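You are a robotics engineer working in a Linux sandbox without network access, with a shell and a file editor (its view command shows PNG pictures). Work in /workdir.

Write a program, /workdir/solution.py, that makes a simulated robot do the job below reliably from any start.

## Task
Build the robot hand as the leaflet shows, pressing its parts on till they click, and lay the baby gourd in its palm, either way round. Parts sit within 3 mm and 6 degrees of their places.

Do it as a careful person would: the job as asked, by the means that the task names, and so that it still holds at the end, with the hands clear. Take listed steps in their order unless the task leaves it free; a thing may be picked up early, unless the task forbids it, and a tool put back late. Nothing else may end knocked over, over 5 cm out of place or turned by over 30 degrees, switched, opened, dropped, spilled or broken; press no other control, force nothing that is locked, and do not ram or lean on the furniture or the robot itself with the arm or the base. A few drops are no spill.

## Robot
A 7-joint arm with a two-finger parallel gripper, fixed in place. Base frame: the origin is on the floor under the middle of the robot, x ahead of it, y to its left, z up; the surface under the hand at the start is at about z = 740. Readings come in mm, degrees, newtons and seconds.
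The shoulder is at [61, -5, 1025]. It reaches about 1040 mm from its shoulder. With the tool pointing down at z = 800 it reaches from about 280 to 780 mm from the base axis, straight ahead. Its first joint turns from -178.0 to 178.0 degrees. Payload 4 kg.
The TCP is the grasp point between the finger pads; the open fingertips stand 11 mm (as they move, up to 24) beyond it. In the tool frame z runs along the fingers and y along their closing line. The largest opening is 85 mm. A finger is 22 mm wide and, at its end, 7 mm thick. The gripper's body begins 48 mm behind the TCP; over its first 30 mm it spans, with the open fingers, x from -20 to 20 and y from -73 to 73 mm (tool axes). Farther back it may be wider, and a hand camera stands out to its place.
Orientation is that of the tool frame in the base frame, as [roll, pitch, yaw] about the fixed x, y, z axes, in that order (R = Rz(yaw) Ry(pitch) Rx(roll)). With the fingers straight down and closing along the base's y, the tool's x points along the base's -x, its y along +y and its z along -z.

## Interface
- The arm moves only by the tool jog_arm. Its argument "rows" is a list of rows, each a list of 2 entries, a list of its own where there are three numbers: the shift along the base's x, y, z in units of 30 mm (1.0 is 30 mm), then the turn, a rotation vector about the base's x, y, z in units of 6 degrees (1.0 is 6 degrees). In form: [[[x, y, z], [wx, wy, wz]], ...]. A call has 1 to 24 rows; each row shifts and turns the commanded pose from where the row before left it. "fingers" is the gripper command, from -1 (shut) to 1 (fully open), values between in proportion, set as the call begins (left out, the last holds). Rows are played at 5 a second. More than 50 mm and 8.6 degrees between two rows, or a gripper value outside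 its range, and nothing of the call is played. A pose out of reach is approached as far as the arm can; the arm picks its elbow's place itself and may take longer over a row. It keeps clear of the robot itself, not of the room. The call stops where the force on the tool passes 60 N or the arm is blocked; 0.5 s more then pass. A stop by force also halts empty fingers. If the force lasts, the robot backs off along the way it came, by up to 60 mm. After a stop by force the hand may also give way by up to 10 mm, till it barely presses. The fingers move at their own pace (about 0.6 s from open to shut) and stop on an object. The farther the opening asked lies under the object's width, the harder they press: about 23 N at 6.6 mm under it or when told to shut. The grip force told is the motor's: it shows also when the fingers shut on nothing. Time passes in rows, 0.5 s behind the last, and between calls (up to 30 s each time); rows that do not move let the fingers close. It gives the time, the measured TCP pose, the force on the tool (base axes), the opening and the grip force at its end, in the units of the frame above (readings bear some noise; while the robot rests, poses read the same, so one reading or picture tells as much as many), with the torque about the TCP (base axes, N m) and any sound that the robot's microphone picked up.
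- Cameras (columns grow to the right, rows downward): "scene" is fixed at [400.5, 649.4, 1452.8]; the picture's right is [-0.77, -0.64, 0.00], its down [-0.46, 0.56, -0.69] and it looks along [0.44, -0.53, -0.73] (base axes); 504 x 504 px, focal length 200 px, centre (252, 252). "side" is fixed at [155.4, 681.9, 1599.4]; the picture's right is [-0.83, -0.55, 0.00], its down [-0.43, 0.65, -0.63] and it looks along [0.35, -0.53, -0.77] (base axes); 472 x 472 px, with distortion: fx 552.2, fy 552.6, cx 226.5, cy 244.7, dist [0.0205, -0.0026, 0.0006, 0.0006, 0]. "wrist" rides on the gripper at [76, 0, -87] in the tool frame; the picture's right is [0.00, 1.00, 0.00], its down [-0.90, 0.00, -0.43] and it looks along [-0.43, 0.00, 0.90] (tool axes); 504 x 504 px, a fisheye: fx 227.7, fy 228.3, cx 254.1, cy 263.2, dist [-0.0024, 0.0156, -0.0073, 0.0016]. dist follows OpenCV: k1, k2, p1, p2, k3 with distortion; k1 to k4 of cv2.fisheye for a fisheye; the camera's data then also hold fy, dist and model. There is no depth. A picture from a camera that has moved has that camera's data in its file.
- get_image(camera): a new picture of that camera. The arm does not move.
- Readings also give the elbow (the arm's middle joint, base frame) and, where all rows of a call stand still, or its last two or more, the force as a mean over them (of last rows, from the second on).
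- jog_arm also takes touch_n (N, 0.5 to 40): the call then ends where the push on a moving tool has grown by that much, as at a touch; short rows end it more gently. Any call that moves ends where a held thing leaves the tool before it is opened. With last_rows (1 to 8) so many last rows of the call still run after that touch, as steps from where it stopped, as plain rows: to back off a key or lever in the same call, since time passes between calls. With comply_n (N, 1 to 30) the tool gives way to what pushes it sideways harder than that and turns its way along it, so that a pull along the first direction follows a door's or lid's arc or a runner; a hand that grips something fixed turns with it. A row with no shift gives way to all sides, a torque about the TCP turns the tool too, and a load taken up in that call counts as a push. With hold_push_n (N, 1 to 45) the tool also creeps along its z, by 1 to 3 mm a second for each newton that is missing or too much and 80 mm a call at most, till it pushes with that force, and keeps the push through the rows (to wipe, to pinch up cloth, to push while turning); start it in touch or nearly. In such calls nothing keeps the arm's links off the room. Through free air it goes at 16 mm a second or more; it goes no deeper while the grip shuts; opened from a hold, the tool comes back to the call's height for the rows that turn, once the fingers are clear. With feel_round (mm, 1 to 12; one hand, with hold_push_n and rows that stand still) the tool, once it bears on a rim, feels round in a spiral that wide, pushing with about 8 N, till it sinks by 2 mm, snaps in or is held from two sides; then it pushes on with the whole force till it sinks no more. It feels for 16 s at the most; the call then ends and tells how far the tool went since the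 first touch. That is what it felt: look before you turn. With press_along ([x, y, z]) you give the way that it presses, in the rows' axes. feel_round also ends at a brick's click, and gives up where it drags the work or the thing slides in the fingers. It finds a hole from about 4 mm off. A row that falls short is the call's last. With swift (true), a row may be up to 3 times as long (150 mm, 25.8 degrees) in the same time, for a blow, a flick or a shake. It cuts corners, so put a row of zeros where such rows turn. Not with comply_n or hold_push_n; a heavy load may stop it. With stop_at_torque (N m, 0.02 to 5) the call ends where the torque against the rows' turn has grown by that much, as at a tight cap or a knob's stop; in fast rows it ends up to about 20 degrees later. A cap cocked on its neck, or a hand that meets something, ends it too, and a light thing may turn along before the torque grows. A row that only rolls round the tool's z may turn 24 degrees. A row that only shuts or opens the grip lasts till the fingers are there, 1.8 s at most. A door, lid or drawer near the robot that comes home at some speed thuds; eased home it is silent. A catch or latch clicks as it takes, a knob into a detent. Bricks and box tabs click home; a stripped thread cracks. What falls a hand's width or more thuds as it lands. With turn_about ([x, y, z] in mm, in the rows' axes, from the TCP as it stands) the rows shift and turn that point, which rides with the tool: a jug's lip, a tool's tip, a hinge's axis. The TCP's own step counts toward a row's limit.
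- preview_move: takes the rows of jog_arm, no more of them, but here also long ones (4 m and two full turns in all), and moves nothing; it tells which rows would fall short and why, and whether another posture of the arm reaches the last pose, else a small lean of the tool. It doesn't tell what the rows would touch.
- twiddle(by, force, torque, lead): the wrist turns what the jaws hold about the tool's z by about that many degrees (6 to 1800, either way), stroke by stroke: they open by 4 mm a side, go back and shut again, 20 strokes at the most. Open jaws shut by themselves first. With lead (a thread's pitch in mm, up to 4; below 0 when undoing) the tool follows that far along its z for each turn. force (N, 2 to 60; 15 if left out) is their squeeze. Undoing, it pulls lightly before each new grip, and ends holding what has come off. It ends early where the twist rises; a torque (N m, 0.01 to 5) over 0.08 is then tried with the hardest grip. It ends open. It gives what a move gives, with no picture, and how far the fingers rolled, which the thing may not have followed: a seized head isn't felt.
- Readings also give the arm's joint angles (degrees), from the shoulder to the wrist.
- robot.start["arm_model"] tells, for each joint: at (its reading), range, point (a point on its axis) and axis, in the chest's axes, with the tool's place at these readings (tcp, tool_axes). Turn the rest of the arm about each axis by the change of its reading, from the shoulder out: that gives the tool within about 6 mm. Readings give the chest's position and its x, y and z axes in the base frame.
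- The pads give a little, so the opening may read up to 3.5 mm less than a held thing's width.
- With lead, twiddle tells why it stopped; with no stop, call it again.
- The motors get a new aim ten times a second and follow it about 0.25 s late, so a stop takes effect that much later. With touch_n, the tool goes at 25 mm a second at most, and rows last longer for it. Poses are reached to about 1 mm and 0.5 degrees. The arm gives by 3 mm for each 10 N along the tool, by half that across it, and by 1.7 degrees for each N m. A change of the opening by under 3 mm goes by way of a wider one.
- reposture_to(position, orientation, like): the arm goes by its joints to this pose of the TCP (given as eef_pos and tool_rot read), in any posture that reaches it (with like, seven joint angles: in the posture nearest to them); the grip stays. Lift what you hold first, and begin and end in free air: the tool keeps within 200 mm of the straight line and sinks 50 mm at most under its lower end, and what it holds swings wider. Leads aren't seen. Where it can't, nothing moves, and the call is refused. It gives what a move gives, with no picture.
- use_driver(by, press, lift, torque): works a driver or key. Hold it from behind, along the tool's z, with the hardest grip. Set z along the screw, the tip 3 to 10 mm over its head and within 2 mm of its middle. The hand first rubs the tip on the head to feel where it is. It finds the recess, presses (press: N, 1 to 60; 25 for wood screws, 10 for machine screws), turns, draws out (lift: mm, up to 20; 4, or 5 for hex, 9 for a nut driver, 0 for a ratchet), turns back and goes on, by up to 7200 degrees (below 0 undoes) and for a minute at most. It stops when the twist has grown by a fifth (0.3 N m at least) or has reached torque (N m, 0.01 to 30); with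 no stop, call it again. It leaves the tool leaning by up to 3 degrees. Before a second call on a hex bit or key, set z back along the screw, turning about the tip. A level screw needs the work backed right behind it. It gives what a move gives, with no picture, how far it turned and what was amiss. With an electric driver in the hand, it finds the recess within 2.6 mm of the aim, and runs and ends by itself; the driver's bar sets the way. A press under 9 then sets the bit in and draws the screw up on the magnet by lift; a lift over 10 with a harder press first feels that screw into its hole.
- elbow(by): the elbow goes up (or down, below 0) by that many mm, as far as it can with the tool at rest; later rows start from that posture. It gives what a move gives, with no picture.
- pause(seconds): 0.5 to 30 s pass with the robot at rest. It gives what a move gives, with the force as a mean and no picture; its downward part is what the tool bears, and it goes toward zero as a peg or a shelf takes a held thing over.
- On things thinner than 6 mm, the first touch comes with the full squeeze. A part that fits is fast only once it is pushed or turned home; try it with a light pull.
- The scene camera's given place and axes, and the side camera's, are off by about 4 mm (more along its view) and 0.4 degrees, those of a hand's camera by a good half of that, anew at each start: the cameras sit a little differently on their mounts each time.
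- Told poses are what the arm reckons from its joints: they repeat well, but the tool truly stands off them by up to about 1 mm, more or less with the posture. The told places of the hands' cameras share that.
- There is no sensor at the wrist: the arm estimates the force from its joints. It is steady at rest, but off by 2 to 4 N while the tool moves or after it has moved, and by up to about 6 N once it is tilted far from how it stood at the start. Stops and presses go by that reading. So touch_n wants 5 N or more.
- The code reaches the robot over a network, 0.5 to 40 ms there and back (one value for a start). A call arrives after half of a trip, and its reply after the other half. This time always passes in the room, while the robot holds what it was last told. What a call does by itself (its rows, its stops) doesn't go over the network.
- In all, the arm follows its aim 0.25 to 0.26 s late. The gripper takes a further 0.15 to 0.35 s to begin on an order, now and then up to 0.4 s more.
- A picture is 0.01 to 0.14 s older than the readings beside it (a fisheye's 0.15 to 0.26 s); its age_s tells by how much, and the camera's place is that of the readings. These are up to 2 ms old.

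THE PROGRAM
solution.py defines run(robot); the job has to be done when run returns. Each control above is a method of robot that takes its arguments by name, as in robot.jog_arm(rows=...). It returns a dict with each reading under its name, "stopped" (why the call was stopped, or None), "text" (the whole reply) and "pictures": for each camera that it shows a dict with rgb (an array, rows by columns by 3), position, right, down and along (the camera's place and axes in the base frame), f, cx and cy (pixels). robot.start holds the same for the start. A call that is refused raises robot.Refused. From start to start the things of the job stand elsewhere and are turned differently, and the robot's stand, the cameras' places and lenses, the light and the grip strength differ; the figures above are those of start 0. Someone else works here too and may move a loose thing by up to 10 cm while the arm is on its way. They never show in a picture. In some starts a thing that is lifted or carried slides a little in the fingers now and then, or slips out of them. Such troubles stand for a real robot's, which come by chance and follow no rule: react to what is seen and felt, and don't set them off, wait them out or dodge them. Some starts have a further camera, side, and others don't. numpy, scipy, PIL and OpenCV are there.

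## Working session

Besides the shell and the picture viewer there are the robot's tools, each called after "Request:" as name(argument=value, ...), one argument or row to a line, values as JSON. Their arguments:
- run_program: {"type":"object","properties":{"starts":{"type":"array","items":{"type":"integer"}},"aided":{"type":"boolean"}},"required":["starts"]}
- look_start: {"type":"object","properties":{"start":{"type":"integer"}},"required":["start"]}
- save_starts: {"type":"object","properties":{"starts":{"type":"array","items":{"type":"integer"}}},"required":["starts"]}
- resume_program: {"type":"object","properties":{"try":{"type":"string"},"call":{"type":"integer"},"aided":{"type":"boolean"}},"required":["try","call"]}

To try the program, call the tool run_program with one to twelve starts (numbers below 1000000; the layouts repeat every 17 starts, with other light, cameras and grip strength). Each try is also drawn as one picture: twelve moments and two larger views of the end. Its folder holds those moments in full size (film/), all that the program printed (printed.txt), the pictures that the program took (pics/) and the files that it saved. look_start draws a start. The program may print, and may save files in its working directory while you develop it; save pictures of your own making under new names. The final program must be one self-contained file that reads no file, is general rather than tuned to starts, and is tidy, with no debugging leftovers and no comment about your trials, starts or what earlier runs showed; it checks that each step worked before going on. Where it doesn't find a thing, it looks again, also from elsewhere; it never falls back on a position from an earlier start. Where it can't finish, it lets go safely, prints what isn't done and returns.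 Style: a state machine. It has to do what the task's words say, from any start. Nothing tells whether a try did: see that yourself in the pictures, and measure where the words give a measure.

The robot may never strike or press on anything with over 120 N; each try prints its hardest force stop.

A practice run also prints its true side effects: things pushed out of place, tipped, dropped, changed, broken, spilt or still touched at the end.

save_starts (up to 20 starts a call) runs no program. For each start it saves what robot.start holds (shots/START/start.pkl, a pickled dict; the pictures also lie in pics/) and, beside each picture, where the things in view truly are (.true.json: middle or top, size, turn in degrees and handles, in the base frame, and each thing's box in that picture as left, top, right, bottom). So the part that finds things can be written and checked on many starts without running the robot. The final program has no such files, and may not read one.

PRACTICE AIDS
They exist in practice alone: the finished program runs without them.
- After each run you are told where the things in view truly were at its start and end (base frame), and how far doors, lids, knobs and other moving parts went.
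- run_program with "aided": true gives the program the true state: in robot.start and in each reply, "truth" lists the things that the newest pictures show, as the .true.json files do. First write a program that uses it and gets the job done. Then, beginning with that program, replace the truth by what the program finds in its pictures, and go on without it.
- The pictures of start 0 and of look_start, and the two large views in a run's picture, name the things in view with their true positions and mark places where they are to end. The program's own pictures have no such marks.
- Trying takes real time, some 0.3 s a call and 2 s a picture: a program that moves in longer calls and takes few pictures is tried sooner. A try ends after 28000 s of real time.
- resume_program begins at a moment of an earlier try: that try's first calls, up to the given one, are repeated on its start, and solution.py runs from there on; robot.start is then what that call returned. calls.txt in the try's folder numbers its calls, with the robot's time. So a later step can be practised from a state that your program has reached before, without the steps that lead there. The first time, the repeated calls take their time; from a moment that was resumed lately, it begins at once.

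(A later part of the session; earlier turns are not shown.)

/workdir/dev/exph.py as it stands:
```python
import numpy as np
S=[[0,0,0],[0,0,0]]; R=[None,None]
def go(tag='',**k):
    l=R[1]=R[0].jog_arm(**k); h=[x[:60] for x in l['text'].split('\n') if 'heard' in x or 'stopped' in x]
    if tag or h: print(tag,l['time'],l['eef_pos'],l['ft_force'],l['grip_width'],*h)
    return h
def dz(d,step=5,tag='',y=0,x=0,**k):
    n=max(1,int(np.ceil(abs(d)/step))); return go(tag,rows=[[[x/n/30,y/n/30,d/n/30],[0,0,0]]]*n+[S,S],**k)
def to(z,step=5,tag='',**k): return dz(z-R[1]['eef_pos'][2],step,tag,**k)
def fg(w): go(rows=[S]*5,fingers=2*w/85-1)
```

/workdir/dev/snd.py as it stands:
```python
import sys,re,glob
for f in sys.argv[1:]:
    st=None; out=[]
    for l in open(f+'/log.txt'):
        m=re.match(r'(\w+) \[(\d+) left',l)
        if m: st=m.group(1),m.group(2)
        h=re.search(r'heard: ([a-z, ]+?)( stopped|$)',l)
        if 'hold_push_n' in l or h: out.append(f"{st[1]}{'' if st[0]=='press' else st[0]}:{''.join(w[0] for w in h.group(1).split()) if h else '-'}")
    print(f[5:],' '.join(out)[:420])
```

Request:
run_program(
  starts=[2,15,27,21,23,24,25,26],
)

```text
start 2: the program ran to its end; ended at 1273 s after 723 calls; force stops 0; side effects: none; picture: runs/020_start2/film.png
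truly, at the start (base frame, mm): robot hand stand middle [518.0, 50.0, 772.0], turned -90.0 degrees; palm pad middle [424.0, -326.0, 759.0], turned -148.0 degrees; baby gourd middle [383.0, -155.0, 763.0], turned -102.0 degrees; driver board middle [540.0, -139.0, 757.0], turned -115.0 degrees; palm cover middle [679.0, -208.0, 751.0], turned 131.0 degrees; finger motor middle [442.0, 511.0, 756.0], turned 172.0 degrees; finger lower link middle [572.0, 523.0, 756.0], turned 17.0 degrees; finger upper link middle [800.0, 250.0, 755.0], turned 7.0 degrees; finger tip middle [736.0, 325.0, 756.0], turned 17.0 degrees; finger motor middle [384.0, 26.0, 756.0], turned 97.0 degrees; finger lower link middle [541.0, 264.0, 765.0], turned -77.0 degrees; finger upper link middle [343.0, 370.0, 755.0], turned 46.0 degrees; finger tip middle [645.0, 115.0, 756.0], turned 73.0 degrees; finger motor middle [360.0, 222.0, 756.0], turned -163.0 degrees; finger lower link middle [442.0, 444.0, 765.0], turned 91.0 degrees; finger upper link middle [444.0, 328.0, 764.0], turned -62.0 degrees
truly, at the end (base frame, mm): robot hand stand middle [518.0, 50.0, 772.0], turned -90.0 degrees; palm pad middle [540.0, 50.0, 807.0], turned 90.0 degrees; baby gourd middle [540.0, 62.0, 834.0], turned 90.0 degrees; driver board middle [540.0, 50.0, 779.0], turned -89.0 degrees; palm cover middle [540.0, 50.0, 797.0], turned -90.0 degrees; finger motor middle [588.0, 6.0, 808.0], turned 90.0 degrees; finger lower link middle [590.0, 6.0, 833.0], turned -90.0 degrees; finger upper link middle [590.0, 94.0, 857.0], turned -90.0 degrees; finger tip middle [585.0, 50.0, 881.0], turned -91.0 degrees; finger motor middle [588.0, 94.0, 808.0], turned 90.0 degrees; finger lower link middle [590.0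, 94.0, 833.0], turned -90.0 degrees; finger upper link middle [590.0, 6.0, 857.0], turned -90.0 degrees; finger tip middle [585.0, 94.0, 881.0], turned -90.0 degrees; finger motor middle [588.0, 50.0, 808.0], turned 90.0 degrees; finger lower link middle [590.0, 50.0, 833.0], turned -90.0 degrees; finger upper link middle [590.0, 50.0, 857.0], turned -90.0 degrees
Setback: stopped in row 9: the held thing left the tool; the commanded pose is now the measured one
Setback: stopped in row 8: the held thing left the tool; the commanded pose is now the measured one
A pop was heard, but no part clicked when pressed again.
The hand is built and holds the gourd.
left 0 real 1093 cpu 63

start 15: the program ran to its end; ended at 1155 s after 653 calls; force stops 0; side effects: none; picture: runs/020_start15/film.png
truly, at the start (base frame, mm): robot hand stand middle [568.0, -100.0, 772.0], turned -90.0 degrees; palm pad middle [433.0, -475.0, 757.0], turned -117.0 degrees; baby gourd middle [388.0, -328.0, 763.0], turned -132.0 degrees; driver board middle [719.0, -133.0, 748.0], turned 78.0 degrees; palm cover middle [628.0, -273.0, 758.0], turned -84.0 degrees; finger motor middle [657.0, 35.0, 765.0], turned -42.0 degrees; finger lower link middle [642.0, 303.0, 765.0], turned -118.0 degrees; finger upper link middle [661.0, 393.0, 755.0], turned -153.0 degrees; finger tip middle [494.0, 356.0, 756.0], turned -26.0 degrees; finger motor middle [417.0, 182.0, 756.0], turned 57.0 degrees; finger lower link middle [402.0, -155.0, 756.0], turned -150.0 degrees; finger upper link middle [414.0, -54.0, 755.0], turned -154.0 degrees; finger tip middle [705.0, -31.0, 756.0], turned -61.0 degrees; finger motor middle [499.0, 92.0, 765.0], turned -159.0 degrees; finger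 lower link middle [735.0, 100.0, 756.0], turned 110.0 degrees; finger upper link middle [415.0, 94.0, 755.0], turned 44.0 degrees
truly, at the end (base frame, mm): robot hand stand middle [568.0, -100.0, 772.0], turned -90.0 degrees; palm pad middle [590.0, -101.0, 807.0], turned 90.0 degrees; baby gourd middle [588.0, -88.0, 835.0], turned 88.0 degrees; driver board middle [590.0, -100.0, 779.0], turned 90.0 degrees; palm cover middle [590.0, -100.0, 797.0], turned 90.0 degrees; finger motor middle [638.0, -56.0, 808.0], turned -90.0 degrees; finger lower link middle [640.0, -144.0, 833.0], turned -90.0 degrees; finger upper link middle [640.0, -144.0, 857.0], turned -90.0 degrees; finger tip middle [635.0, -144.0, 881.0], turned -90.0 degrees; finger motor middle [638.0, -144.0, 808.0], turned 90.0 degrees; finger lower link middle [640.0, -100.0, 833.0], turned -90.0 degrees; finger upper link middle [640.0, -56.0, 857.0], turned -90.0 degrees; finger tip middle [635.0, -56.0, 881.0], turned -90.0 degrees; finger motor middle [638.0, -100.0, 808.0], turned 90.0 degrees; finger lower link middle [640.0, -56.0, 833.0], turned -90.0 degrees; finger upper link middle [640.0, -100.0, 857.0], turned -90.0 degrees
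A pop was heard, but no part clicked when pressed again.
The hand is built and holds the gourd.
left 0 real 1028 cpu 57

start 27: the program ran to its end; ended at 1506 s after 861 calls; force stops 0; side effects: none; picture: runs/020_start27/film.png
truly, at the start (base frame, mm): robot hand stand middle [563.0, -54.0, 772.0], turned -88.0 degrees; palm pad middle [602.0, -219.0, 760.0], turned 168.0 degrees; baby gourd middle [395.0, -191.0, 763.0], turned 102.0 degrees; driver board middle [693.0, -464.0, 753.0], turned 96.0 degrees; palm cover middle [415.0, -481.0, 749.0], turned -69.0 degrees; finger motor middle [752.0, 312.0, 756.0], turned -89.0 degrees; finger lower link middle [608.0, 417.0, 756.0], turned -64.0 degrees; finger upper link middle [709.0, 264.0, 751.0], turned -74.0 degrees; finger tip middle [430.0, 137.0, 756.0], turned -132.0 degrees; finger motor middle [511.0, 312.0, 765.0], turned -94.0 degrees; finger lower link middle [417.0, 220.0, 756.0], turned -74.0 degrees; finger upper link middle [416.0, 327.0, 755.0], turned 131.0 degrees; finger tip middle [734.0, 233.0, 756.0], turned 4.0 degrees; finger motor middle [517.0, 73.0, 765.0], turned 158.0 degrees; finger lower link middle [414.0, -49.0, 756.0], turned 77.0 degrees; finger upper link middle [667.0, 108.0, 764.0], turned -34.0 degrees
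truly, at the end (base frame, mm): robot hand stand middle [563.0, -54.0, 772.0], turned -88.0 degrees; palm pad middle [585.0, -53.0, 807.0], turned -88.0 degrees; baby gourd middle [585.0, -63.0, 835.0], turned -88.0 degrees; driver board middle [585.0, -53.0, 779.0], turned 91.0 degrees; palm cover middle [585.0, -53.0, 797.0], turned 91.0 degrees; finger motor middle [633.0, -52.0, 808.0], turned 91.0 degrees; finger lower link middle [636.0, -96.0, 833.0], turned -89.0 degrees; finger upper link middle [635.0, -96.0, 857.0], turned -88.0 degrees; finger tip middle [630.0, -52.0, 881.0], turned -89.0 degrees; finger motor middle [634.0, -96.0, 808.0], turned -89.0 degrees; finger lower link middle [635.0, -52.0, 833.0], turned -89.0 degrees; finger upper link middle [634.0, -52.0, 857.0], turned -89.0 degrees; finger tip middle [631.0, -96.0, 881.0], turned -89.0 degrees; finger motor middle [631.0, -8.0, 808.0], turned 91.0 degrees; finger lower link middle [633.0, -8.0, 833.0], turned -89.0 degrees; finger upper link middle [633.0, -8.0, 857.0], turned -88.0 degrees
Setback: stopped in row 11: the held thing left the tool; the commanded pose is now the measured one
Setback: stopped in row 15: the held thing left the tool; the commanded pose is now the measured one
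A pop was heard, but no part clicked when pressed again.
The hand is built and holds the gourd.
left 0 real 1318 cpu 74

start 21: the program ran to its end; ended at 1105 s after 619 calls; force stops 0; side effects: none; picture: runs/020_start21/film.png
truly, at the start (base frame, mm): robot hand stand middle [524.0, -99.0, 772.0], turned -101.0 degrees; palm pad middle [701.0, -574.0, 751.0], turned -37.0 degrees; baby gourd middle [448.0, -316.0, 772.0], turned -90.0 degrees; driver board middle [582.0, -278.0, 757.0], turned 85.0 degrees; palm cover middle [349.0, -217.0, 749.0], turned 168.0 degrees; finger motor middle [687.0, 285.0, 756.0], turned -3.0 degrees; finger lower link middle [490.0, 254.0, 765.0], turned 77.0 degrees; finger upper link middle [388.0, 47.0, 752.0], turned 12.0 degrees; finger tip middle [744.0, 324.0, 756.0], turned -17.0 degrees; finger motor middle [358.0, 310.0, 756.0], turned 114.0 degrees; finger lower link middle [528.0, 410.0, 756.0], turned -5.0 degrees; finger upper link middle [728.0, 102.0, 755.0], turned -94.0 degrees; finger tip middle [675.0, -46.0, 756.0], turned 86.0 degrees; finger motor middle [368.0, -2.0, 756.0], turned 102.0 degrees; finger lower link middle [634.0, 195.0, 761.0], turned 87.0 degrees; finger upper link middle [341.0, 167.0, 755.0], turned -82.0 degrees
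truly, at the end (base frame, mm): robot hand stand middle [524.0, -99.0, 772.0], turned -101.0 degrees; palm pad middle [546.0, -104.0, 807.0], turned -101.0 degrees; baby gourd middle [544.0, -114.0, 835.0], turned -102.0 degrees; driver board middle [545.0, -103.0, 779.0], turned 78.0 degrees; palm cover middle [545.0, -103.0, 797.0], turned 79.0 degrees; finger motor middle [592.0, -113.0, 808.0], turned -101.0 degrees; finger lower link middle [603.0, -70.0, 833.0], turned -101.0 degrees; finger upper link middle [585.0, -156.0, 857.0], turned -102.0 degrees; finger tip middle [581.0, -155.0, 881.0], turned -101.0 degrees; finger motor middle [584.0, -156.0, 808.0], turned 78.0 degrees; finger lower link middle [594.0, -113.0, 833.0], turned -101.0 degrees; finger upper link middle [603.0, -70.0, 857.0], turned -101.0 degrees; finger tip middle [598.0, -69.0, 881.0], turned -101.0 degrees; finger motor middle [601.0, -70.0, 808.0], turned 79.0 degrees; finger lower link middle [586.0, -156.0, 833.0], turned -101.0 degrees; finger upper link middle [594.0, -113.0, 857.0], turned -102.0 degrees
The hand is built and holds the gourd.
left 0 real 968 cpu 53

start 23: the program ran to its end; ended at 1124 s after 642 calls; force stops 0; side effects: none; picture: runs/020_start23/film.png
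truly, at the start (base frame, mm): robot hand stand middle [468.0, 100.0, 772.0], turned -90.0 degrees; palm pad middle [514.0, -265.0, 760.0], turned -105.0 degrees; baby gourd middle [502.0, -120.0, 772.0], turned -104.0 degrees; driver board middle [632.0, -62.0, 757.0], turned 19.0 degrees; palm cover middle [565.0, -388.0, 751.0], turned 75.0 degrees; finger motor middle [669.0, 478.0, 756.0], turned -90.0 degrees; finger lower link middle [569.0, 239.0, 765.0], turned 82.0 degrees; finger upper link middle [604.0, 425.0, 752.0], turned 147.0 degrees; finger tip middle [551.0, 368.0, 765.0], turned -90.0 degrees; finger motor middle [336.0, 30.0, 756.0], turned 96.0 degrees; finger lower link middle [608.0, 179.0, 756.0], turned -169.0 degrees; finger upper link middle [293.0, 171.0, 755.0], turned 141.0 degrees; finger tip middle [300.0, 552.0, 756.0], turned 51.0 degrees; finger motor middle [283.0, 272.0, 756.0], turned -165.0 degrees; finger lower link middle [599.0, 96.0, 756.0], turned 136.0 degrees; finger upper link middle [331.0, 226.0, 755.0], turned -177.0 degrees
truly, at the end (base frame, mm): robot hand stand middle [468.0, 100.0, 772.0], turned -90.0 degrees; palm pad middle [490.0, 99.0, 807.0], turned 90.0 degrees; baby gourd middle [490.0, 111.0, 834.0], turned 89.0 degrees; driver board middle [490.0, 100.0, 779.0], turned 91.0 degrees; palm cover middle [490.0, 100.0, 797.0], turned -90.0 degrees; finger motor middle [538.0, 56.0, 808.0], turned -90.0 degrees; finger lower link middle [540.0, 56.0, 833.0], turned -90.0 degrees; finger upper link middle [540.0, 56.0, 857.0], turned -90.0 degrees; finger tip middle [535.0, 144.0, 881.0], turned -90.0 degrees; finger motor middle [538.0, 144.0, 808.0], turned 90.0 degrees; finger lower link middle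 [540.0, 100.0, 833.0], turned -90.0 degrees; finger upper link middle [540.0, 100.0, 857.0], turned -90.0 degrees; finger tip middle [535.0, 56.0, 881.0], turned -91.0 degrees; finger motor middle [538.0, 100.0, 808.0], turned 90.0 degrees; finger lower link middle [540.0, 144.0, 833.0], turned -90.0 degrees; finger upper link middle [540.0, 144.0, 857.0], turned -90.0 degrees
The hand is built and holds the gourd.
left 0 real 1012 cpu 55

start 24: the program ran to its end; ended at 1320 s after 733 calls; force stops 0; side effects: none; picture: runs/020_start24/film.png
truly, at the start (base frame, mm): robot hand stand middle [556.0, 4.0, 772.0], turned -92.0 degrees; palm pad middle [448.0, -460.0, 751.0], turned 150.0 degrees; baby gourd middle [421.0, -209.0, 763.0], turned 73.0 degrees; driver board middle [538.0, -146.0, 757.0], turned 153.0 degrees; palm cover middle [579.0, -466.0, 751.0], turned 127.0 degrees; finger motor middle [522.0, 463.0, 756.0], turned 37.0 degrees; finger lower link middle [791.0, 311.0, 756.0], turned -38.0 degrees; finger upper link middle [712.0, 178.0, 753.0], turned 68.0 degrees; finger tip middle [563.0, 524.0, 756.0], turned 173.0 degrees; finger motor middle [795.0, 146.0, 756.0], turned -39.0 degrees; finger lower link middle [710.0, 43.0, 756.0], turned 22.0 degrees; finger upper link middle [413.0, 269.0, 755.0], turned 79.0 degrees; finger tip middle [518.0, 242.0, 765.0], turned -69.0 degrees; finger motor middle [718.0, 236.0, 756.0], turned 127.0 degrees; finger lower link middle [418.0, 124.0, 756.0], turned -48.0 degrees; finger upper link middle [530.0, 162.0, 764.0], turned 13.0 degrees
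truly, at the end (base frame, mm): robot hand stand middle [556.0, 4.0, 772.0], turned -92.0 degrees; palm pad middle [579.0, 3.0, 807.0], turned -92.0 degrees; baby gourd middle [580.0, 14.0, 835.0], turned 88.0 degrees; driver board middle [578.0, 3.0, 779.0], turned -92.0 degrees; palm cover middle [578.0, 3.0, 797.0], turned -92.0 degrees; finger motor middle [625.0, -42.0, 808.0], turned -93.0 degrees; finger lower link middle [627.0, -42.0, 833.0], turned -92.0 degrees; finger upper link middle [626.0, -42.0, 857.0], turned -92.0 degrees; finger tip middle [622.0, -42.0, 881.0], turned -92.0 degrees; finger motor middle [628.0, 46.0, 808.0], turned -92.0 degrees; finger lower link middle [630.0, 46.0, 833.0], turned -92.0 degrees; finger upper link middle [628.0, 2.0, 857.0], turned -92.0 degrees; finger tip middle [625.0, 46.0, 881.0], turned -92.0 degrees; finger motor middle [626.0, 2.0, 808.0], turned 88.0 degrees; finger lower link middle [628.0, 2.0, 833.0], turned -92.0 degrees; finger upper link middle [630.0, 46.0, 857.0], turned -92.0 degrees
A pop was heard, but no part clicked when pressed again.
The hand is built and holds the gourd.
left 0 real 1158 cpu 56

start 25: the program ran to its end; ended at 451 s after 283 calls; force stops 0; side effects: none; picture: runs/020_start25/film.png
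truly, at the start (base frame, mm): robot hand stand middle [513.0, -97.0, 772.0], turned -97.0 degrees; palm pad middle [364.0, -572.0, 756.0], turned 58.0 degrees; baby gourd middle [435.0, -353.0, 772.0], turned -92.0 degrees; driver board middle [694.0, -176.0, 748.0], turned -51.0 degrees; palm cover middle [752.0, -370.0, 749.0], turned -125.0 degrees; finger motor middle [393.0, 42.0, 752.0], turned 80.0 degrees; finger lower link middle [657.0, 205.0, 756.0], turned 175.0 degrees; finger upper link middle [561.0, 174.0, 764.0], turned 174.0 degrees; finger tip middle [443.0, 238.0, 765.0], turned -83.0 degrees; finger motor middle [650.0, 365.0, 756.0], turned -31.0 degrees; finger lower link middle [560.0, 242.0, 765.0], turned -180.0 degrees; finger upper link middle [437.0, 296.0, 764.0], turned 167.0 degrees; finger tip middle [675.0, 85.0, 756.0], turned -139.0 degrees; finger motor middle [350.0, 210.0, 756.0], turned -76.0 degrees; finger lower link middle [677.0, -16.0, 756.0], turned 80.0 degrees; finger upper link middle [346.0, 3.0, 755.0], turned -32.0 degrees
truly, at the end (base frame, mm): robot hand stand middle [513.0, -97.0, 772.0], turned -97.0 degrees; palm pad middle [364.0, -572.0, 756.0], turned 58.0 degrees; baby gourd middle [435.0, -353.0, 772.0], turned -92.0 degrees; driver board middle [535.0, -100.0, 779.0], turned -97.0 degrees; palm cover middle [772.0, -397.0, 749.0], turned -116.0 degrees; finger motor middle [393.0, 42.0, 752.0], turned 80.0 degrees; finger lower link middle [657.0, 205.0, 756.0], turned 175.0 degrees; finger upper link middle [561.0, 174.0, 764.0], turned 174.0 degrees; finger tip middle [443.0, 238.0, 765.0], turned -83.0 degrees; finger motor middle [650.0, 365.0, 756.0], turned -31.0 degrees; finger lower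 link middle [560.0, 242.0, 765.0], turned -180.0 degrees; finger upper link middle [437.0, 296.0, 764.0], turned 167.0 degrees; finger tip middle [675.0, 85.0, 756.0], turned -139.0 degrees; finger motor middle [350.0, 210.0, 756.0], turned -76.0 degrees; finger lower link middle [677.0, -16.0, 756.0], turned 80.0 degrees; finger upper link middle [346.0, 3.0, 755.0], turned -32.0 degrees
Setback: the palm cover slipped out
Stopped: getting at the palm cover took too many tries. Not done: palm cover, palm pad, thumb motor, finger motor, finger motor, finger motor, thumb lower link, finger lower link, finger lower link, finger lower link, thumb upper link, finger upper link, finger upper link, finger upper link, thumb tip, finger tip, finger tip, finger tip, baby gourd.
left 19 real 430 cpu 48

start 26: the program ran to its end; ended at 1369 s after 737 calls; force stops 0; side effects: none; picture: runs/020_start26/film.png
truly, at the start (base frame, mm): robot hand stand middle [664.0, -46.0, 772.0], turned 1.0 degrees; palm pad middle [495.0, -454.0, 757.0], turned -1.0 degrees; baby gourd middle [548.0, -266.0, 772.0], turned -90.0 degrees; driver board middle [469.0, -103.0, 748.0], turned -116.0 degrees; palm cover middle [458.0, -248.0, 749.0], turned -44.0 degrees; finger motor middle [819.0, 240.0, 756.0], turned -81.0 degrees; finger lower link middle [615.0, 289.0, 765.0], turned -148.0 degrees; finger upper link middle [580.0, 184.0, 764.0], turned 116.0 degrees; finger tip middle [803.0, 97.0, 756.0], turned -163.0 degrees; finger motor middle [429.0, 246.0, 752.0], turned -22.0 degrees; finger lower link middle [461.0, -20.0, 756.0], turned -173.0 degrees; finger upper link middle [468.0, 177.0, 764.0], turned -121.0 degrees; finger tip middle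 [457.0, 33.0, 756.0], turned -49.0 degrees; finger motor middle [632.0, 128.0, 765.0], turned -178.0 degrees; finger lower link middle [512.0, 335.0, 765.0], turned 41.0 degrees; finger upper link middle [750.0, 201.0, 755.0], turned 98.0 degrees
truly, at the end (base frame, mm): robot hand stand middle [664.0, -46.0, 772.0], turned 1.0 degrees; palm pad middle [663.0, -24.0, 807.0], turned 1.0 degrees; baby gourd middle [653.0, -24.0, 834.0], turned -180.0 degrees; driver board middle [664.0, -24.0, 779.0], turned -179.0 degrees; palm cover middle [664.0, -24.0, 797.0], turned 1.0 degrees; finger motor middle [663.0, 24.0, 808.0], turned -179.0 degrees; finger lower link middle [663.0, 26.0, 833.0], turned 1.0 degrees; finger upper link middle [619.0, 24.0, 857.0], turned 1.0 degrees; finger tip middle [663.0, 21.0, 881.0], turned 0.0 degrees; finger motor middle [707.0, 25.0, 808.0], turned 1.0 degrees; finger lower link middle [619.0, 25.0, 833.0], turned 1.0 degrees; finger upper link middle [707.0, 26.0, 857.0], turned 1.0 degrees; finger tip middle [619.0, 20.0, 881.0], turned 1.0 degrees; finger motor middle [619.0, 23.0, 808.0], turned -179.0 degrees; finger lower link middle [707.0, 27.0, 833.0], turned 1.0 degrees; finger upper link middle [663.0, 25.0, 857.0], turned 2.0 degrees
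A pop was heard, but no part clicked when pressed again.
The hand is built and holds the gourd.
left 0 real 1225 cpu 75
```

```bash
cd /workdir; sed -i "s/'' if st\[0\]=='press' else st\[0\]/{'press':'','push_home':'h'}.get(st[0],st[0])/" dev/snd.py; python3 dev/snd.py runs/020_*; grep -h 'pop' runs/020_*/log.txt | sed 's/J \[[^]]*\]//; s/the tool went since the first touch//; s/stopped in.*/ST/' | cut -c6-200
```

```text
 #366 3 {'hold_push_n': 14} 621.2 [543.7, -78.3, 896.3] [-180.0, -0.4, -0.2] F [-1.8, 1.4, 2.2] w 0.0  : [-0.3, 0.0, -0.8] heard: snap, pop ST
 #393 5 {'fingers': -1.0} 663.3 [542.3, -78.9, 826.1] [180.0, -0.1, 0.1] F [-1.4, 1.6, 1.7] w 34.1  heard: snap, pop
 #539 3 {'hold_push_n': 14} 925.0 [550.5, -78.7, 920.4] [179.7, -1.2, 0.0] F [-1.5, 0.9, 2.5] w 0.0  : [0.8, 0.3, 0.0] heard: snap, pop, pop, snap ST
 #362 3 {'hold_push_n': 14} 616.6 [493.7, 72.5, 895.8] [179.9, -0.5, 0.8] F [-2.1, -1.0, 7.6] w 0.0  : [1.2, 0.5, -0.8] heard: snap, pop
 #533 3 {'hold_push_n': 14} 895.9 [500.1, 72.0, 919.7] [180.0, -0.5, 0.3] F [-1.3, -0.6, 0.2] w 0.0  : [2.3, 0.2, -0.1] heard: snap, pop ST
 #557 5 {'fingers': 0.22} 933.2 [489.4, 72.5, 868.3] [179.8, -0.1, 0.1] F [0.3, 0.3, -1.5] w 51.9  heard: pop
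 #562 5 {'fingers': -1.0} 943.2 [487.5, 72.3, 844.3] [179.9, -10.4, -0.3] F [0.3, 0.0, 0.1] w 31.6  heard: pop
 #326 3 {'hold_push_n': 14} 575.0 [504.2, -71.9, 895.7] [-179.9, 0.0, -11.0] F [0.4, -0.4, 4.8] w 0.0  : [-0.1, 0.2, -0.9] heard: snap, pop
 #457 3 {'hold_push_n': 14} 785.5 [510.0, -73.2, 919.8] [179.8, -0.5, -11.4] F [1.7, 0.0, -0.2] w 0.0  : [1.3, -0.1, -0.2] heard: snap, pop, pop ST
 #360 3 {'hold_push_n': 14} 609.9 [443.2, 122.3, 896.2] [-179.8, -0.9, -1.1] F [-0.8, -2.5, 9.2] w 0.0  : [-0.2, 0.1, -0.2] heard: snap, pop
 #513 3 {'hold_push_n': 14} 866.2 [448.7, 121.5, 919.7] [180.0, -0.6, -0.4] F [0.0, 0.8, 7.4] w 0.0  : [0.1, -0.5, -0.5] heard: snap, pop, pop
 #387 3 {'hold_push_n': 14} 668.5 [531.9, 26.0, 896.1] [179.8, -0.4, -2.1] F [0.2, 2.1, 9.6] w 0.0  : [-0.2, -0.7, -0.8] heard: snap, pop
 #523 3 {'hold_push_n': 14} 914.4 [537.3, 25.0, 920.2] [-179.8, -0.6, -2.0] F [-1.4, -0.8, 1.5] w 0.0  : [-0.2, -1.3, 0.3] heard: snap, pop, pop ST
 #550 5 {'fingers': -1.0} 958.7 [526.7, 27.0, 844.0] [-179.9, -10.1, -2.1] F [-1.3, -0.4, 1.3] w 31.9  heard: pop
 #307 3 {'hold_push_n': 14} 541.5 [642.3, -77.2, 872.8] [179.7, 0.1, 90.9] F [1.4, 0.3, 7.6] w 0.0  : [-0.8, -0.2, -1.0] heard: snap, pop
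 #418 3 {'hold_push_n': 14} 742.6 [643.2, -71.8, 896.1] [-179.9, 0.6, -88.6] F [-0.7, -1.5, 7.5] w 0.0  : [0.3, -0.3, -1.0] heard: snap, pop
 #444 5 {'fingers': -1.0} 791.3 [642.5, -72.4, 825.5] [-179.9, 0.0, 91.4] F [-0.4, -0.1, 1.9] w 34.4  heard: snap, pop
 #269 3 {'hold_push_n': 14} 461.7 [532.8, -32.0, 872.7] [179.7, 0.0, 1.2] F [-3.1, -2.3, 8.2] w 0.0  : [0.4, -0.2, -0.9] heard: snap, pop
 #406 3 {'hold_push_n': 14} 673.4 [533.1, -33.1, 870.1] [-179.9, -0.1, 1.3] F [-1.2, 0.7, 0.1] w 30.0  : [-0.4, -0.2, -5.7] heard: snap, pop ST
 #683 6  1149.7 [539.6, -32.6, 894.3] [-179.9, 0.6, 1.4] F [-3.2, -1.2, -1.4] w 30.0  heard: pop
 #688 3 {'hold_push_n': 14} 1174.0 [543.5, -31.1, 919.8] [179.9, 0.0, 1.4] F [-0.4, -1.2, 7.9] w 0.0  : [0.0, 1.5, -0.3] heard: snap, pop  File "/workdir/dev/snd.py", line 8
    if 'hold_push_n' in l or h: out.append(f"{st[1]}{{'press':'','push_home':'h'}.get(st[0],st[0])}:{''.join(w[0] for w in h.group(1).split()) if h else '-'}")
                                                                                ^
SyntaxError: f-string: single '}' is not allowed
```

```bash
cd /workdir && sed -i "s/{{'press':'','push_home':'h'}.get(st\[0\],st\[0\])}/{dict(press='',push_home='h').get(st[0],st[0])}/" dev/snd.py; python3 dev/snd.py runs/020_* | sed -E 's/ [0-9]+h?:s\b//g'; cat dev/exph.py - > solution.py <<'E'
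X,Y=440.3,122.1
def at(x,y,z,step=15):
    for i in range(2):
        d=np.array([x,y,z])-R[1]['eef_pos']; n=max(1,int(np.ceil(np.linalg.norm(d)/step)))
        h=go(rows=[[list(d/n/30),[0,0,0]]]*n+[S,S])
def row(d): return [[0,0,d/30],[0,0,0]]
def reset():
    for i in range(12):
        f=R[1]['ft_force'][2]
        if dz(1.5) or R[1]['eef_pos'][2]>846: print('  pull',f); break
    at(X,Y,862); at(X,Y-36,862); dz(-25,3); stack=R[1]['eef_pos'][2]>841; dz(25); print('  stack',stack)
    if stack:
        at(X,Y,862); at(X,Y,845,3)
        for d in (2,-4,5,-6,8,-10):
            if dz(0,y=d): break
        at(X,Y,846); at(X,Y,862); at(X,Y-45,862); at(X,Y-45,821,6); fg(40); at(X,Y-45,862); at(X+1.6,Y,862); at(X+1.6,Y,821); fg(0); dz(-4,1); dz(3); fg(40); at(X,Y,862); at(X,Y-45,862); at(X,Y-45,820.4); fg(0); at(X,Y-45,862)
    at(X,Y,862); at(X,Y,855)
def run(robot):
    R[0]=robot; R[1]=robot.start
    for k in range(7):
        at(X,Y,849,3)
        if k==0: go('BRISK11',rows=[row(-11),S,S])
        if k==1: go('JAB25',rows=[row(-25),row(17),S,S])
        if k==2: go('HOLD30',rows=[S],hold_push_n=22,press_along=[0,0,-1])
        if k==3: fg(28.5); dz(-10,1,'LIGHT')
        if k==4: go('JAB16',rows=[row(-16),row(8),S,S])
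        if k==5: fg(27.5); dz(-10,1,'LIGHT2')
        if k==6: dz(-10,1,'SLOW')
        if k in(3,5): fg(40); at(X,Y,844); fg(0)
        reset()
E
```

```text
020_start15 20:- 18:- 9h:sp 8firm_up:sp 5h:spps 4firm_up:s
020_start2 18:- 9h:sp 8firm_up:s 5h:sp 4firm_up:s 4firm_up:p 4firm_up:p 4firm_up:s
020_start21 18:- 9h:sp 8firm_up:s 5h:spp 4firm_up:s 4firm_up:s
020_start23 18:- 9h:sp 8firm_up:s 5h:spp 4firm_up:s 4firm_up:s
020_start24 18:- 9h:sp 8firm_up:s 5h:spp 4firm_up:s 4firm_up:p 4firm_up:s
020_start25
020_start26 18:- 13h:sp 12firm_up:s 9h:sp 8firm_up:sp
020_start27 18:- 13h:sp 12firm_up:s 9:sp 8firm_up:s 5:p 5h:sp 4firm_up:s
```

Request:
resume_program(
  try="015_start23",
  call=232,
)

```text
start 23: the program ran to its end; ended at 875 s after 316 calls; force stops 9, the hardest at 76 N; side effects: none; picture: runs/021_start23/film.png
truly, at the start (base frame, mm): robot hand stand middle [468.0, 100.0, 772.0], turned -90.0 degrees; palm pad middle [514.0, -265.0, 760.0], turned -105.0 degrees; baby gourd middle [502.0, -120.0, 772.0], turned -104.0 degrees; driver board middle [632.0, -62.0, 757.0], turned 19.0 degrees; palm cover middle [565.0, -388.0, 751.0], turned 75.0 degrees; finger motor middle [669.0, 478.0, 756.0], turned -90.0 degrees; finger lower link middle [569.0, 239.0, 765.0], turned 82.0 degrees; finger upper link middle [604.0, 425.0, 752.0], turned 147.0 degrees; finger tip middle [551.0, 368.0, 765.0], turned -90.0 degrees; finger motor middle [336.0, 30.0, 756.0], turned 96.0 degrees; finger lower link middle [608.0, 179.0, 756.0], turned -169.0 degrees; finger upper link middle [293.0, 171.0, 755.0], turned 141.0 degrees; finger tip middle [300.0, 552.0, 756.0], turned 51.0 degrees; finger motor middle [283.0, 272.0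, 756.0], turned -165.0 degrees; finger lower link middle [599.0, 96.0, 756.0], turned 136.0 degrees; finger upper link middle [331.0, 226.0, 755.0], turned -177.0 degrees
truly, at the end (base frame, mm): robot hand stand middle [468.0, 100.0, 772.0], turned -90.0 degrees; palm pad middle [490.0, 100.0, 807.0], turned 90.0 degrees; baby gourd middle [502.0, -120.0, 772.0], turned -104.0 degrees; palm cover middle [490.0, 100.0, 797.0], turned -90.0 degrees; finger motor middle [538.0, 56.0, 808.0], turned -89.0 degrees; finger lower link middle [569.0, 239.0, 765.0], turned 82.0 degrees; finger upper link middle [604.0, 425.0, 752.0], turned 147.0 degrees; finger tip middle [551.0, 368.0, 765.0], turned -90.0 degrees; finger motor middle [538.0, 144.0, 808.0], turned 90.0 degrees; finger lower link middle [608.0, 179.0, 756.0], turned -169.0 degrees; finger upper link middle [293.0, 171.0, 755.0], turned 141.0 degrees; finger tip middle [300.0, 552.0, 756.0], turned 51.0 degrees; finger motor middle [538.0, 100.0, 808.0], turned 90.0 degrees; finger lower link middle [599.0, 96.0, 756.0], turned 136.0 degrees; finger upper link middle [331.0, 226.0, 755.0], turned -177.0 degrees; finger tip middle [312.0, 327.0, 756.0], turned 101.0 degrees
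rce on the tool passed its limit at 
 439.4 [445.9, 115.2, 859.7] [-1.2, 0.9, 2.0] 48.0 stopped in row 4: the force on the tool passed its limit at 
 453.6 [436.6, 77.5, 855.9] [-0.4, -0.2, 0.2] 39.4 stopped in row 3: the held thing left the tool; the commande
JAB25 470.3 [440.5, 122.5, 840.8] [0.3, 1.1, -0.4] 30.0
  pull -0.4
  stack False
HOLD30 492.1 [439.9, 122.0, 842.4] [0.9, -0.4, 0.2] 30.0
  pull 0.3
  stack False
LIGHT 516.8 [440.3, 122.2, 838.6] [0.0, 0.9, 2.0] 30.0
  pull -1.3
  stack True
 568.3 [443.4, 114.8, 860.4] [-2.8, -2.9, 8.5] 41.3 stopped in row 4: the force on the tool passed its limit at 
 569.5 [444.6, 118.1, 857.5] [-1.9, -3.9, 9.3] 48.4 stopped in row 4: the force on the tool passed its limit at 
 571.6 [444.7, 115.8, 867.4] [-6.7, -8.3, 29.3] 17.6 heard: pop
 583.8 [435.9, 75.2, 850.1] [-1.0, 1.9, 0.4] 40.2 stopped in row 3: the held thing left the tool; the commande
JAB16 604.9 [440.3, 121.7, 840.3] [-0.3, 0.0, -0.6] 0.0
  pull -0.9
 617.0 [440.3, 86.9, 845.9] [-5.2, -1.0, 20.4] 0.0 heard: pop
  stack True
 641.9 [440.3, 75.4, 846.7] [-4.4, -3.0, 9.7] 8.6 stopped in row 2: the force on the tool passed its limit at 
 644.2 [440.4, 75.6, 847.2] [0.6, -0.4, 2.5] 40.2 heard: snap
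 651.0 [442.3, 123.5, 838.2] [-7.3, 0.1, 37.3] 43.7 heard: pop
 652.9 [443.6, 120.4, 812.5] [-1.4, -2.4, 17.7] 62.8 heard: snap
 661.4 [443.1, 120.1, 804.5] [0.0, -2.7, 10.6] 76.0 heard: snap
LIGHT2 699.7 [440.7, 122.2, 842.6] [-0.7, 1.9, 8.9] 28.5
  pull -0.5
  stack True
 740.9 [441.3, 75.7, 846.8] [-4.3, -2.2, 6.9] 10.5 stopped in row 2: the force on the tool passed its limit at 
 751.5 [443.4, 122.9, 818.3] [-5.1, -9.0, 30.2] 54.2 heard: pop
 760.2 [443.7, 124.1, 809.3] [-0.7, -6.3, 16.6] 74.1 heard: snap
 776.9 [442.4, 74.7, 823.9] [-4.0, -1.2, 12.7] 65.5 stopped in row 4: the held thing left the tool; the commande
 784.3 [441.2, 72.4, 841.8] [-0.3, -7.3, 10.5] 14.4 stopped in row 3: the held thing left the tool; the commande
 785.4 [440.0, 81.8, 854.7] [0.6, -0.3, 0.2] 0.0 stopped in row 4: the held thing left the tool; the commande
SLOW 795.5 [440.2, 122.3, 839.0] [-0.5, -0.1, 1.9] 0.0
  pull 0.7
 808.7 [440.9, 86.1, 846.5] [-2.1, -0.7, 22.5] 0.0 heard: pop
  stack True
 833.4 [440.8, 79.0, 846.6] [-3.2, 0.4, 7.9] 0.0 stopped in row 2: the force on the tool passed its limit at 
 844.2 [442.7, 113.2, 834.0] [-2.4, -0.2, 5.8] 41.7 stopped in row 3: the force on the tool passed its limit at 
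 860.5 [440.5, 77.3, 812.4] [0.0, -4.1, 20.3] 85.4 heard: snap
```

```bash
cd /workdir && head -5 runs/021_start23/printed.txt; grep -h 'hold_push_n' runs/013_*/log.txt runs/012_*/log.txt | grep 'w 24' | sed -E 's/.*touch: \[[^,]*,[^,]*, ([^]]*)\].*/\1/' | sort -n | uniq -c | tr '\n' ' ' | tr -s ' '; cat dev/exph.py - > solution.py <<'E'
def row(d): return [[0,0,d/30],[0,0,0]]
def run(robot):
    R[0]=robot; R[1]=robot.start
    dz(-5,2,'at',x=.4,y=-.5)
    go('JAB25',rows=[row(-25),row(17),S,S])
    for i in range(12): 
        if dz(1.5,1,'up'): break
E
```

```text
BRISK11 391.5 [440.5, 122.1, 843.7] [-3.9, -0.5, 13.4] 30.0 heard: snap
 396.1 [440.5, 122.1, 843.6] [-1.2, 1.1, 0.0] 30.0 heard: pop
  pull 3.4
  stack True
 429.4 [442.7, 77.4, 815.7] [-0.8, -0.1, 2.1] 30.0 stopped in row 5: the force on the tool passed its limit at 
 2 -5.9 3 -5.8 5 -5.7 1 -5.5 1 -1.2 1 -1.0 1 -0.9 50 -0.8 9 -0.7 3 -0.6 1 -0.5 1 -0.1 2 0.0 
```

Request:
resume_program(
  try="015_start23",
  call=232,
)

```text
start 23: the program ran to its end; ended at 406 s after 14 calls; force stops 0; side effects: rh motor t is still touched; rh low t is still touched; picture: runs/022_start23/film.png
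truly, at the start (base frame, mm): robot hand stand middle [468.0, 100.0, 772.0], turned -90.0 degrees; palm pad middle [514.0, -265.0, 760.0], turned -105.0 degrees; baby gourd middle [502.0, -120.0, 772.0], turned -104.0 degrees; driver board middle [632.0, -62.0, 757.0], turned 19.0 degrees; palm cover middle [565.0, -388.0, 751.0], turned 75.0 degrees; finger motor middle [669.0, 478.0, 756.0], turned -90.0 degrees; finger lower link middle [569.0, 239.0, 765.0], turned 82.0 degrees; finger upper link middle [604.0, 425.0, 752.0], turned 147.0 degrees; finger tip middle [551.0, 368.0, 765.0], turned -90.0 degrees; finger motor middle [336.0, 30.0, 756.0], turned 96.0 degrees; finger lower link middle [608.0, 179.0, 756.0], turned -169.0 degrees; finger upper link middle [293.0, 171.0, 755.0], turned 141.0 degrees; finger tip middle [300.0, 552.0, 756.0], turned 51.0 degrees; finger motor middle [283.0, 272.0, 756.0], turned -165.0 degrees; finger lower link middle [599.0, 96.0, 756.0], turned 136.0 degrees; finger upper link middle [331.0, 226.0, 755.0], turned -177.0 degrees
truly, at the end (base frame, mm): robot hand stand middle [468.0, 100.0, 772.0], turned -90.0 degrees; palm pad middle [490.0, 99.0, 807.0], turned 90.0 degrees; baby gourd middle [502.0, -120.0, 772.0], turned -104.0 degrees; palm cover middle [490.0, 100.0, 797.0], turned -90.0 degrees; finger motor middle [538.0, 56.0, 808.0], turned -89.0 degrees; finger lower link middle [569.0, 239.0, 765.0], turned 82.0 degrees; finger upper link middle [604.0, 425.0, 752.0], turned 147.0 degrees; finger tip middle [551.0, 368.0, 765.0], turned -90.0 degrees; finger motor middle [538.0, 144.0, 808.0], turned 90.0 degrees; finger lower link middle [608.0, 179.0, 756.0], turned -169.0 degrees; finger upper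 link middle [293.0, 171.0, 755.0], turned 141.0 degrees; finger tip middle [300.0, 552.0, 756.0], turned 51.0 degrees; finger motor middle [538.0, 100.0, 808.0], turned 90.0 degrees; finger lower link middle [599.0, 96.0, 756.0], turned 136.0 degrees; finger upper link middle [331.0, 226.0, 755.0], turned -177.0 degrees; finger tip middle [312.0, 327.0, 756.0], turned 101.0 degrees
at 389.5 [440.1, 122.4, 849.8] [-1.2, 0.9, -0.1] 30.0
JAB25 390.8 [441.2, 122.1, 841.3] [2.6, 0.3, 0.1] 30.0 heard: snap, pop
up 392.1 [440.9, 122.1, 842.2] [4.0, -0.2, -1.4] 30.0
up 393.4 [440.5, 122.6, 844.8] [0.3, -0.4, -0.5] 30.0
up 394.7 [440.2, 122.5, 846.1] [-0.2, 0.0, -0.7] 30.0
up 396.0 [440.4, 122.6, 847.7] [-0.3, 0.4, -1.2] 30.0
up 397.3 [440.5, 122.3, 849.3] [-0.7, -0.1, -1.4] 30.0
up 398.6 [440.0, 122.5, 850.9] [-1.0, 0.3, -1.5] 30.0
up 399.9 [440.0, 122.4, 852.5] [-0.4, 0.9, -1.5] 30.0
up 401.2 [440.1, 122.2, 854.1] [-0.8, 0.5, -1.1] 30.0
up 402.5 [439.7, 122.5, 855.6] [-0.7, 0.6, -1.2] 30.0
up 403.8 [440.4, 122.7, 857.4] [-1.6, -0.3, -1.6] 30.0
up 405.1 [440.2, 122.6, 859.2] [-1.3, 0.3, -2.2] 30.0
up 406.4 [440.1, 122.6, 860.8] [-0.6, 0.1, -1.3] 30.0
```

```bash
cd /workdir && cat >> dev/exph.py <<'E'
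def at(x,y,z,step=15):
    for i in range(2):
        d=np.array([x,y,z])-R[1]['eef_pos']; n=max(1,int(np.ceil(np.linalg.norm(d)/step)))
        h=go(rows=[[list(d/n/30),[0,0,0]]]*n+[S,S])
def row(d): return [[0,0,d/30],[0,0,0]]
def probe(v,n=16):
    v=np.array(v,float); out=[]; p0=np.array(R[1]['eef_pos']); ax=abs(v).argmax(); out.append(R[1]['ft_force'][ax])
    for i in range(n):
        l=R[1]=R[0].jog_arm(rows=[[list(v/30),[0,0,0]],S,S]); out.append(l['ft_force'][ax])
        if 'pop' in l['text'] or abs(out[-1])>18: break
    print('probe',v,out,'POP' if 'pop' in l['text'] else '-',(l['eef_pos']-p0).round(1))
    go(rows=[[list(-v/30),[0,0,0]]]*(i+1)+[S]); dz(-4,1); dz(4,1)
E
cat dev/exph.py - > solution.py <<'E'
X,Y=440.3,122.1
def run(robot):
    R[0]=robot; R[1]=robot.start
    at(X,Y,862); at(X,Y-45,862); at(X,Y-45,821,6); fg(40); at(X,Y-45,870)
    for x,y,w in ((442,122.1,40),(538,100,33)):
        fg(w); at(x,y,870); at(x,y,820,6); fg(0)
        probe([0,0,.7]); probe([0,.5,0],8); probe([.5,0,0],8)
        fg(w); at(x,y,870)
E
```

```text
(no output)
```

Request:
resume_program(
  try="015_start23",
  call=232,
)

```text
start 23: the program ran to its end; ended at 508 s after 82 calls; force stops 0; side effects: none; picture: runs/023_start23/film.png
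truly, at the start (base frame, mm): robot hand stand middle [468.0, 100.0, 772.0], turned -90.0 degrees; palm pad middle [514.0, -265.0, 760.0], turned -105.0 degrees; baby gourd middle [502.0, -120.0, 772.0], turned -104.0 degrees; driver board middle [632.0, -62.0, 757.0], turned 19.0 degrees; palm cover middle [565.0, -388.0, 751.0], turned 75.0 degrees; finger motor middle [669.0, 478.0, 756.0], turned -90.0 degrees; finger lower link middle [569.0, 239.0, 765.0], turned 82.0 degrees; finger upper link middle [604.0, 425.0, 752.0], turned 147.0 degrees; finger tip middle [551.0, 368.0, 765.0], turned -90.0 degrees; finger motor middle [336.0, 30.0, 756.0], turned 96.0 degrees; finger lower link middle [608.0, 179.0, 756.0], turned -169.0 degrees; finger upper link middle [293.0, 171.0, 755.0], turned 141.0 degrees; finger tip middle [300.0, 552.0, 756.0], turned 51.0 degrees; finger motor middle [283.0, 272.0, 756.0], turned -165.0 degrees; finger lower link middle [599.0, 96.0, 756.0], turned 136.0 degrees; finger upper link middle [331.0, 226.0, 755.0], turned -177.0 degrees
truly, at the end (base frame, mm): robot hand stand middle [468.0, 100.0, 772.0], turned -90.0 degrees; palm pad middle [490.0, 99.0, 807.0], turned 90.0 degrees; baby gourd middle [502.0, -120.0, 772.0], turned -104.0 degrees; palm cover middle [490.0, 100.0, 797.0], turned -90.0 degrees; finger motor middle [538.0, 56.0, 808.0], turned -89.0 degrees; finger lower link middle [569.0, 239.0, 765.0], turned 82.0 degrees; finger upper link middle [604.0, 425.0, 752.0], turned 147.0 degrees; finger tip middle [551.0, 368.0, 765.0], turned -90.0 degrees; finger motor middle [538.0, 144.0, 808.0], turned 90.0 degrees; finger lower link middle [608.0, 179.0, 756.0], turned -169.0 degrees; finger upper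 link middle [293.0, 171.0, 755.0], turned 141.0 degrees; finger tip middle [300.0, 552.0, 756.0], turned 51.0 degrees; finger motor middle [538.0, 100.0, 808.0], turned 90.0 degrees; finger lower link middle [599.0, 96.0, 756.0], turned 136.0 degrees; finger upper link middle [331.0, 226.0, 755.0], turned -177.0 degrees; finger tip middle [312.0, 327.0, 756.0], turned 101.0 degrees
 398.3 [440.3, 75.3, 821.3] [-1.1, -3.5, 0.9] 39.8 heard: pop
 409.9 [442.9, 121.3, 813.3] [-0.7, 0.2, 14.2] 42.9 heard: snap
probe [0.  0.  0.7] [18.1, 18.3] - [0. 0. 0.]
probe [0.  0.5 0. ] [3.1, 1.5, 1.4, -0.8, -0.9, -0.5, -2.1, -3.0, -4.3] - [0.  0.1 0. ]
probe [0.5 0.  0. ] [-2.3, -2.3, -3.9, -3.6, -3.5, -6.2, -6.0, -7.4, -7.5] - [0.1 0.  0. ]
 449.2 [442.7, 122.1, 815.7] [-0.6, 0.1, -0.7] 40.2 heard: pop
probe [0.  0.  0.7] [1.0, -1.9, -5.2, -5.6, -0.5] POP [0.2 0.  3.9]
 472.3 [537.2, 100.0, 819.7] [-1.0, 0.2, 8.2] 24.2 heard: snap
probe [0.  0.5 0. ] [1.1, 1.3, -1.4, -1.6, -2.4, -2.5, -3.6, -4.9, -5.4] - [0.  0.1 0. ]
probe [0.5 0.  0. ] [-0.2, -0.4, -2.5, -3.2, -5.2, -5.1, -6.3, -6.3, -6.4] - [0.1 0.  0. ]
```

```bash
cd /workdir && cat dev/exph.py - > solution.py <<'E'
X,Y=440.3,122.1
def run(robot):
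    R[0]=robot; R[1]=robot.start
    at(X,Y,870); at(461,300,870,40); at(461,300,778,10); fg(44); at(461,300,870)
    at(442,Y,870,40); at(442,Y,820,6); fg(0)
    probe([0,0,.5]); probe([0,0,.5]); probe([0,.7,0],8); probe([.7,0,0],8); probe([-.7,0,0],8)
    fg(44); at(442,Y,870); at(461,300,870,40); at(461,300,777,10); fg(0); at(461,300,870); at(X,Y,870,40); at(X,Y,856); at(X,Y,849,3)
    go('BRISK11',rows=[row(-11),S,S]); dz(2,1); fg(42); go('open',rows=[S]); dz(40,10,'away')
E
```

```text
(no output)
```

Request:
resume_program(
  try="015_start23",
  call=232,
)

```text
start 23: the program ran to its end; ended at 508 s after 82 calls; force stops 0; side effects: none; picture: runs/024_start23/film.png
truly, at the start (base frame, mm): robot hand stand middle [468.0, 100.0, 772.0], turned -90.0 degrees; palm pad middle [514.0, -265.0, 760.0], turned -105.0 degrees; baby gourd middle [502.0, -120.0, 772.0], turned -104.0 degrees; driver board middle [632.0, -62.0, 757.0], turned 19.0 degrees; palm cover middle [565.0, -388.0, 751.0], turned 75.0 degrees; finger motor middle [669.0, 478.0, 756.0], turned -90.0 degrees; finger lower link middle [569.0, 239.0, 765.0], turned 82.0 degrees; finger upper link middle [604.0, 425.0, 752.0], turned 147.0 degrees; finger tip middle [551.0, 368.0, 765.0], turned -90.0 degrees; finger motor middle [336.0, 30.0, 756.0], turned 96.0 degrees; finger lower link middle [608.0, 179.0, 756.0], turned -169.0 degrees; finger upper link middle [293.0, 171.0, 755.0], turned 141.0 degrees; finger tip middle [300.0, 552.0, 756.0], turned 51.0 degrees; finger motor middle [283.0, 272.0, 756.0], turned -165.0 degrees; finger lower link middle [599.0, 96.0, 756.0], turned 136.0 degrees; finger upper link middle [331.0, 226.0, 755.0], turned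 -177.0 degrees
truly, at the end (base frame, mm): robot hand stand middle [468.0, 100.0, 772.0], turned -90.0 degrees; palm pad middle [490.0, 99.0, 807.0], turned 90.0 degrees; baby gourd middle [502.0, -120.0, 772.0], turned -104.0 degrees; palm cover middle [490.0, 100.0, 797.0], turned -90.0 degrees; finger motor middle [538.0, 56.0, 808.0], turned -89.0 degrees; finger lower link middle [569.0, 239.0, 765.0], turned 82.0 degrees; finger upper link middle [604.0, 425.0, 752.0], turned 147.0 degrees; finger tip middle [551.0, 368.0, 765.0], turned -90.0 degrees; finger motor middle [538.0, 144.0, 808.0], turned 90.0 degrees; finger lower link middle [608.0, 179.0, 756.0], turned -169.0 degrees; finger upper link middle [293.0, 171.0, 755.0], turned 141.0 degrees; finger tip middle [300.0, 552.0, 756.0], turned 51.0 degrees; finger motor middle [538.0, 100.0, 808.0], turned 90.0 degrees; finger lower link middle [599.0, 96.0, 756.0], turned 136.0 degrees; finger upper link middle [331.0, 226.0, 755.0], turned -177.0 degrees; finger tip middle [312.0, 327.0, 756.0], turned 101.0 degrees
probe [0.  0.  0.5] [1.2, -2.3, -2.8, -0.1] POP [0.3 0.1 1.8]
 419.6 [441.8, 122.2, 819.6] [-2.6, -0.5, 9.5] 30.0 heard: snap
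probe [0.  0.  0.5] [0.2, -2.8, -3.1, -5.9, -6.3, -0.5] POP [0.1 0.1 3.2]
 430.3 [441.8, 122.0, 819.8] [-2.6, -0.3, 10.2] 30.0 heard: snap
probe [0.  0.7 0. ] [0.6, -1.5, -2.7, -4.2, -5.8, -6.1, -7.8, -7.8, -10.1] - [0.  0.1 0. ]
probe [0.7 0.  0. ] [-1.9, -1.8, -4.3, -6.4, -6.0, -7.8, -8.1, -9.1, -10.5] - [ 0.3  0.  -0.1]
probe [-0.7  0.   0. ] [-1.3, 1.0, 0.9, 2.4, 3.3, 4.2, 7.1, 7.7, 9.5] - [-0.3  0.   0. ]
BRISK11 501.9 [440.7, 122.2, 843.9] [-0.8, -2.5, 12.5] 30.0 heard: snap, pop
open 506.0 [440.8, 122.1, 843.9] [-0.9, -0.3, -0.3] 42.1
away 507.7 [440.0, 122.5, 880.0] [-1.1, 0.5, -0.7] 42.1
```

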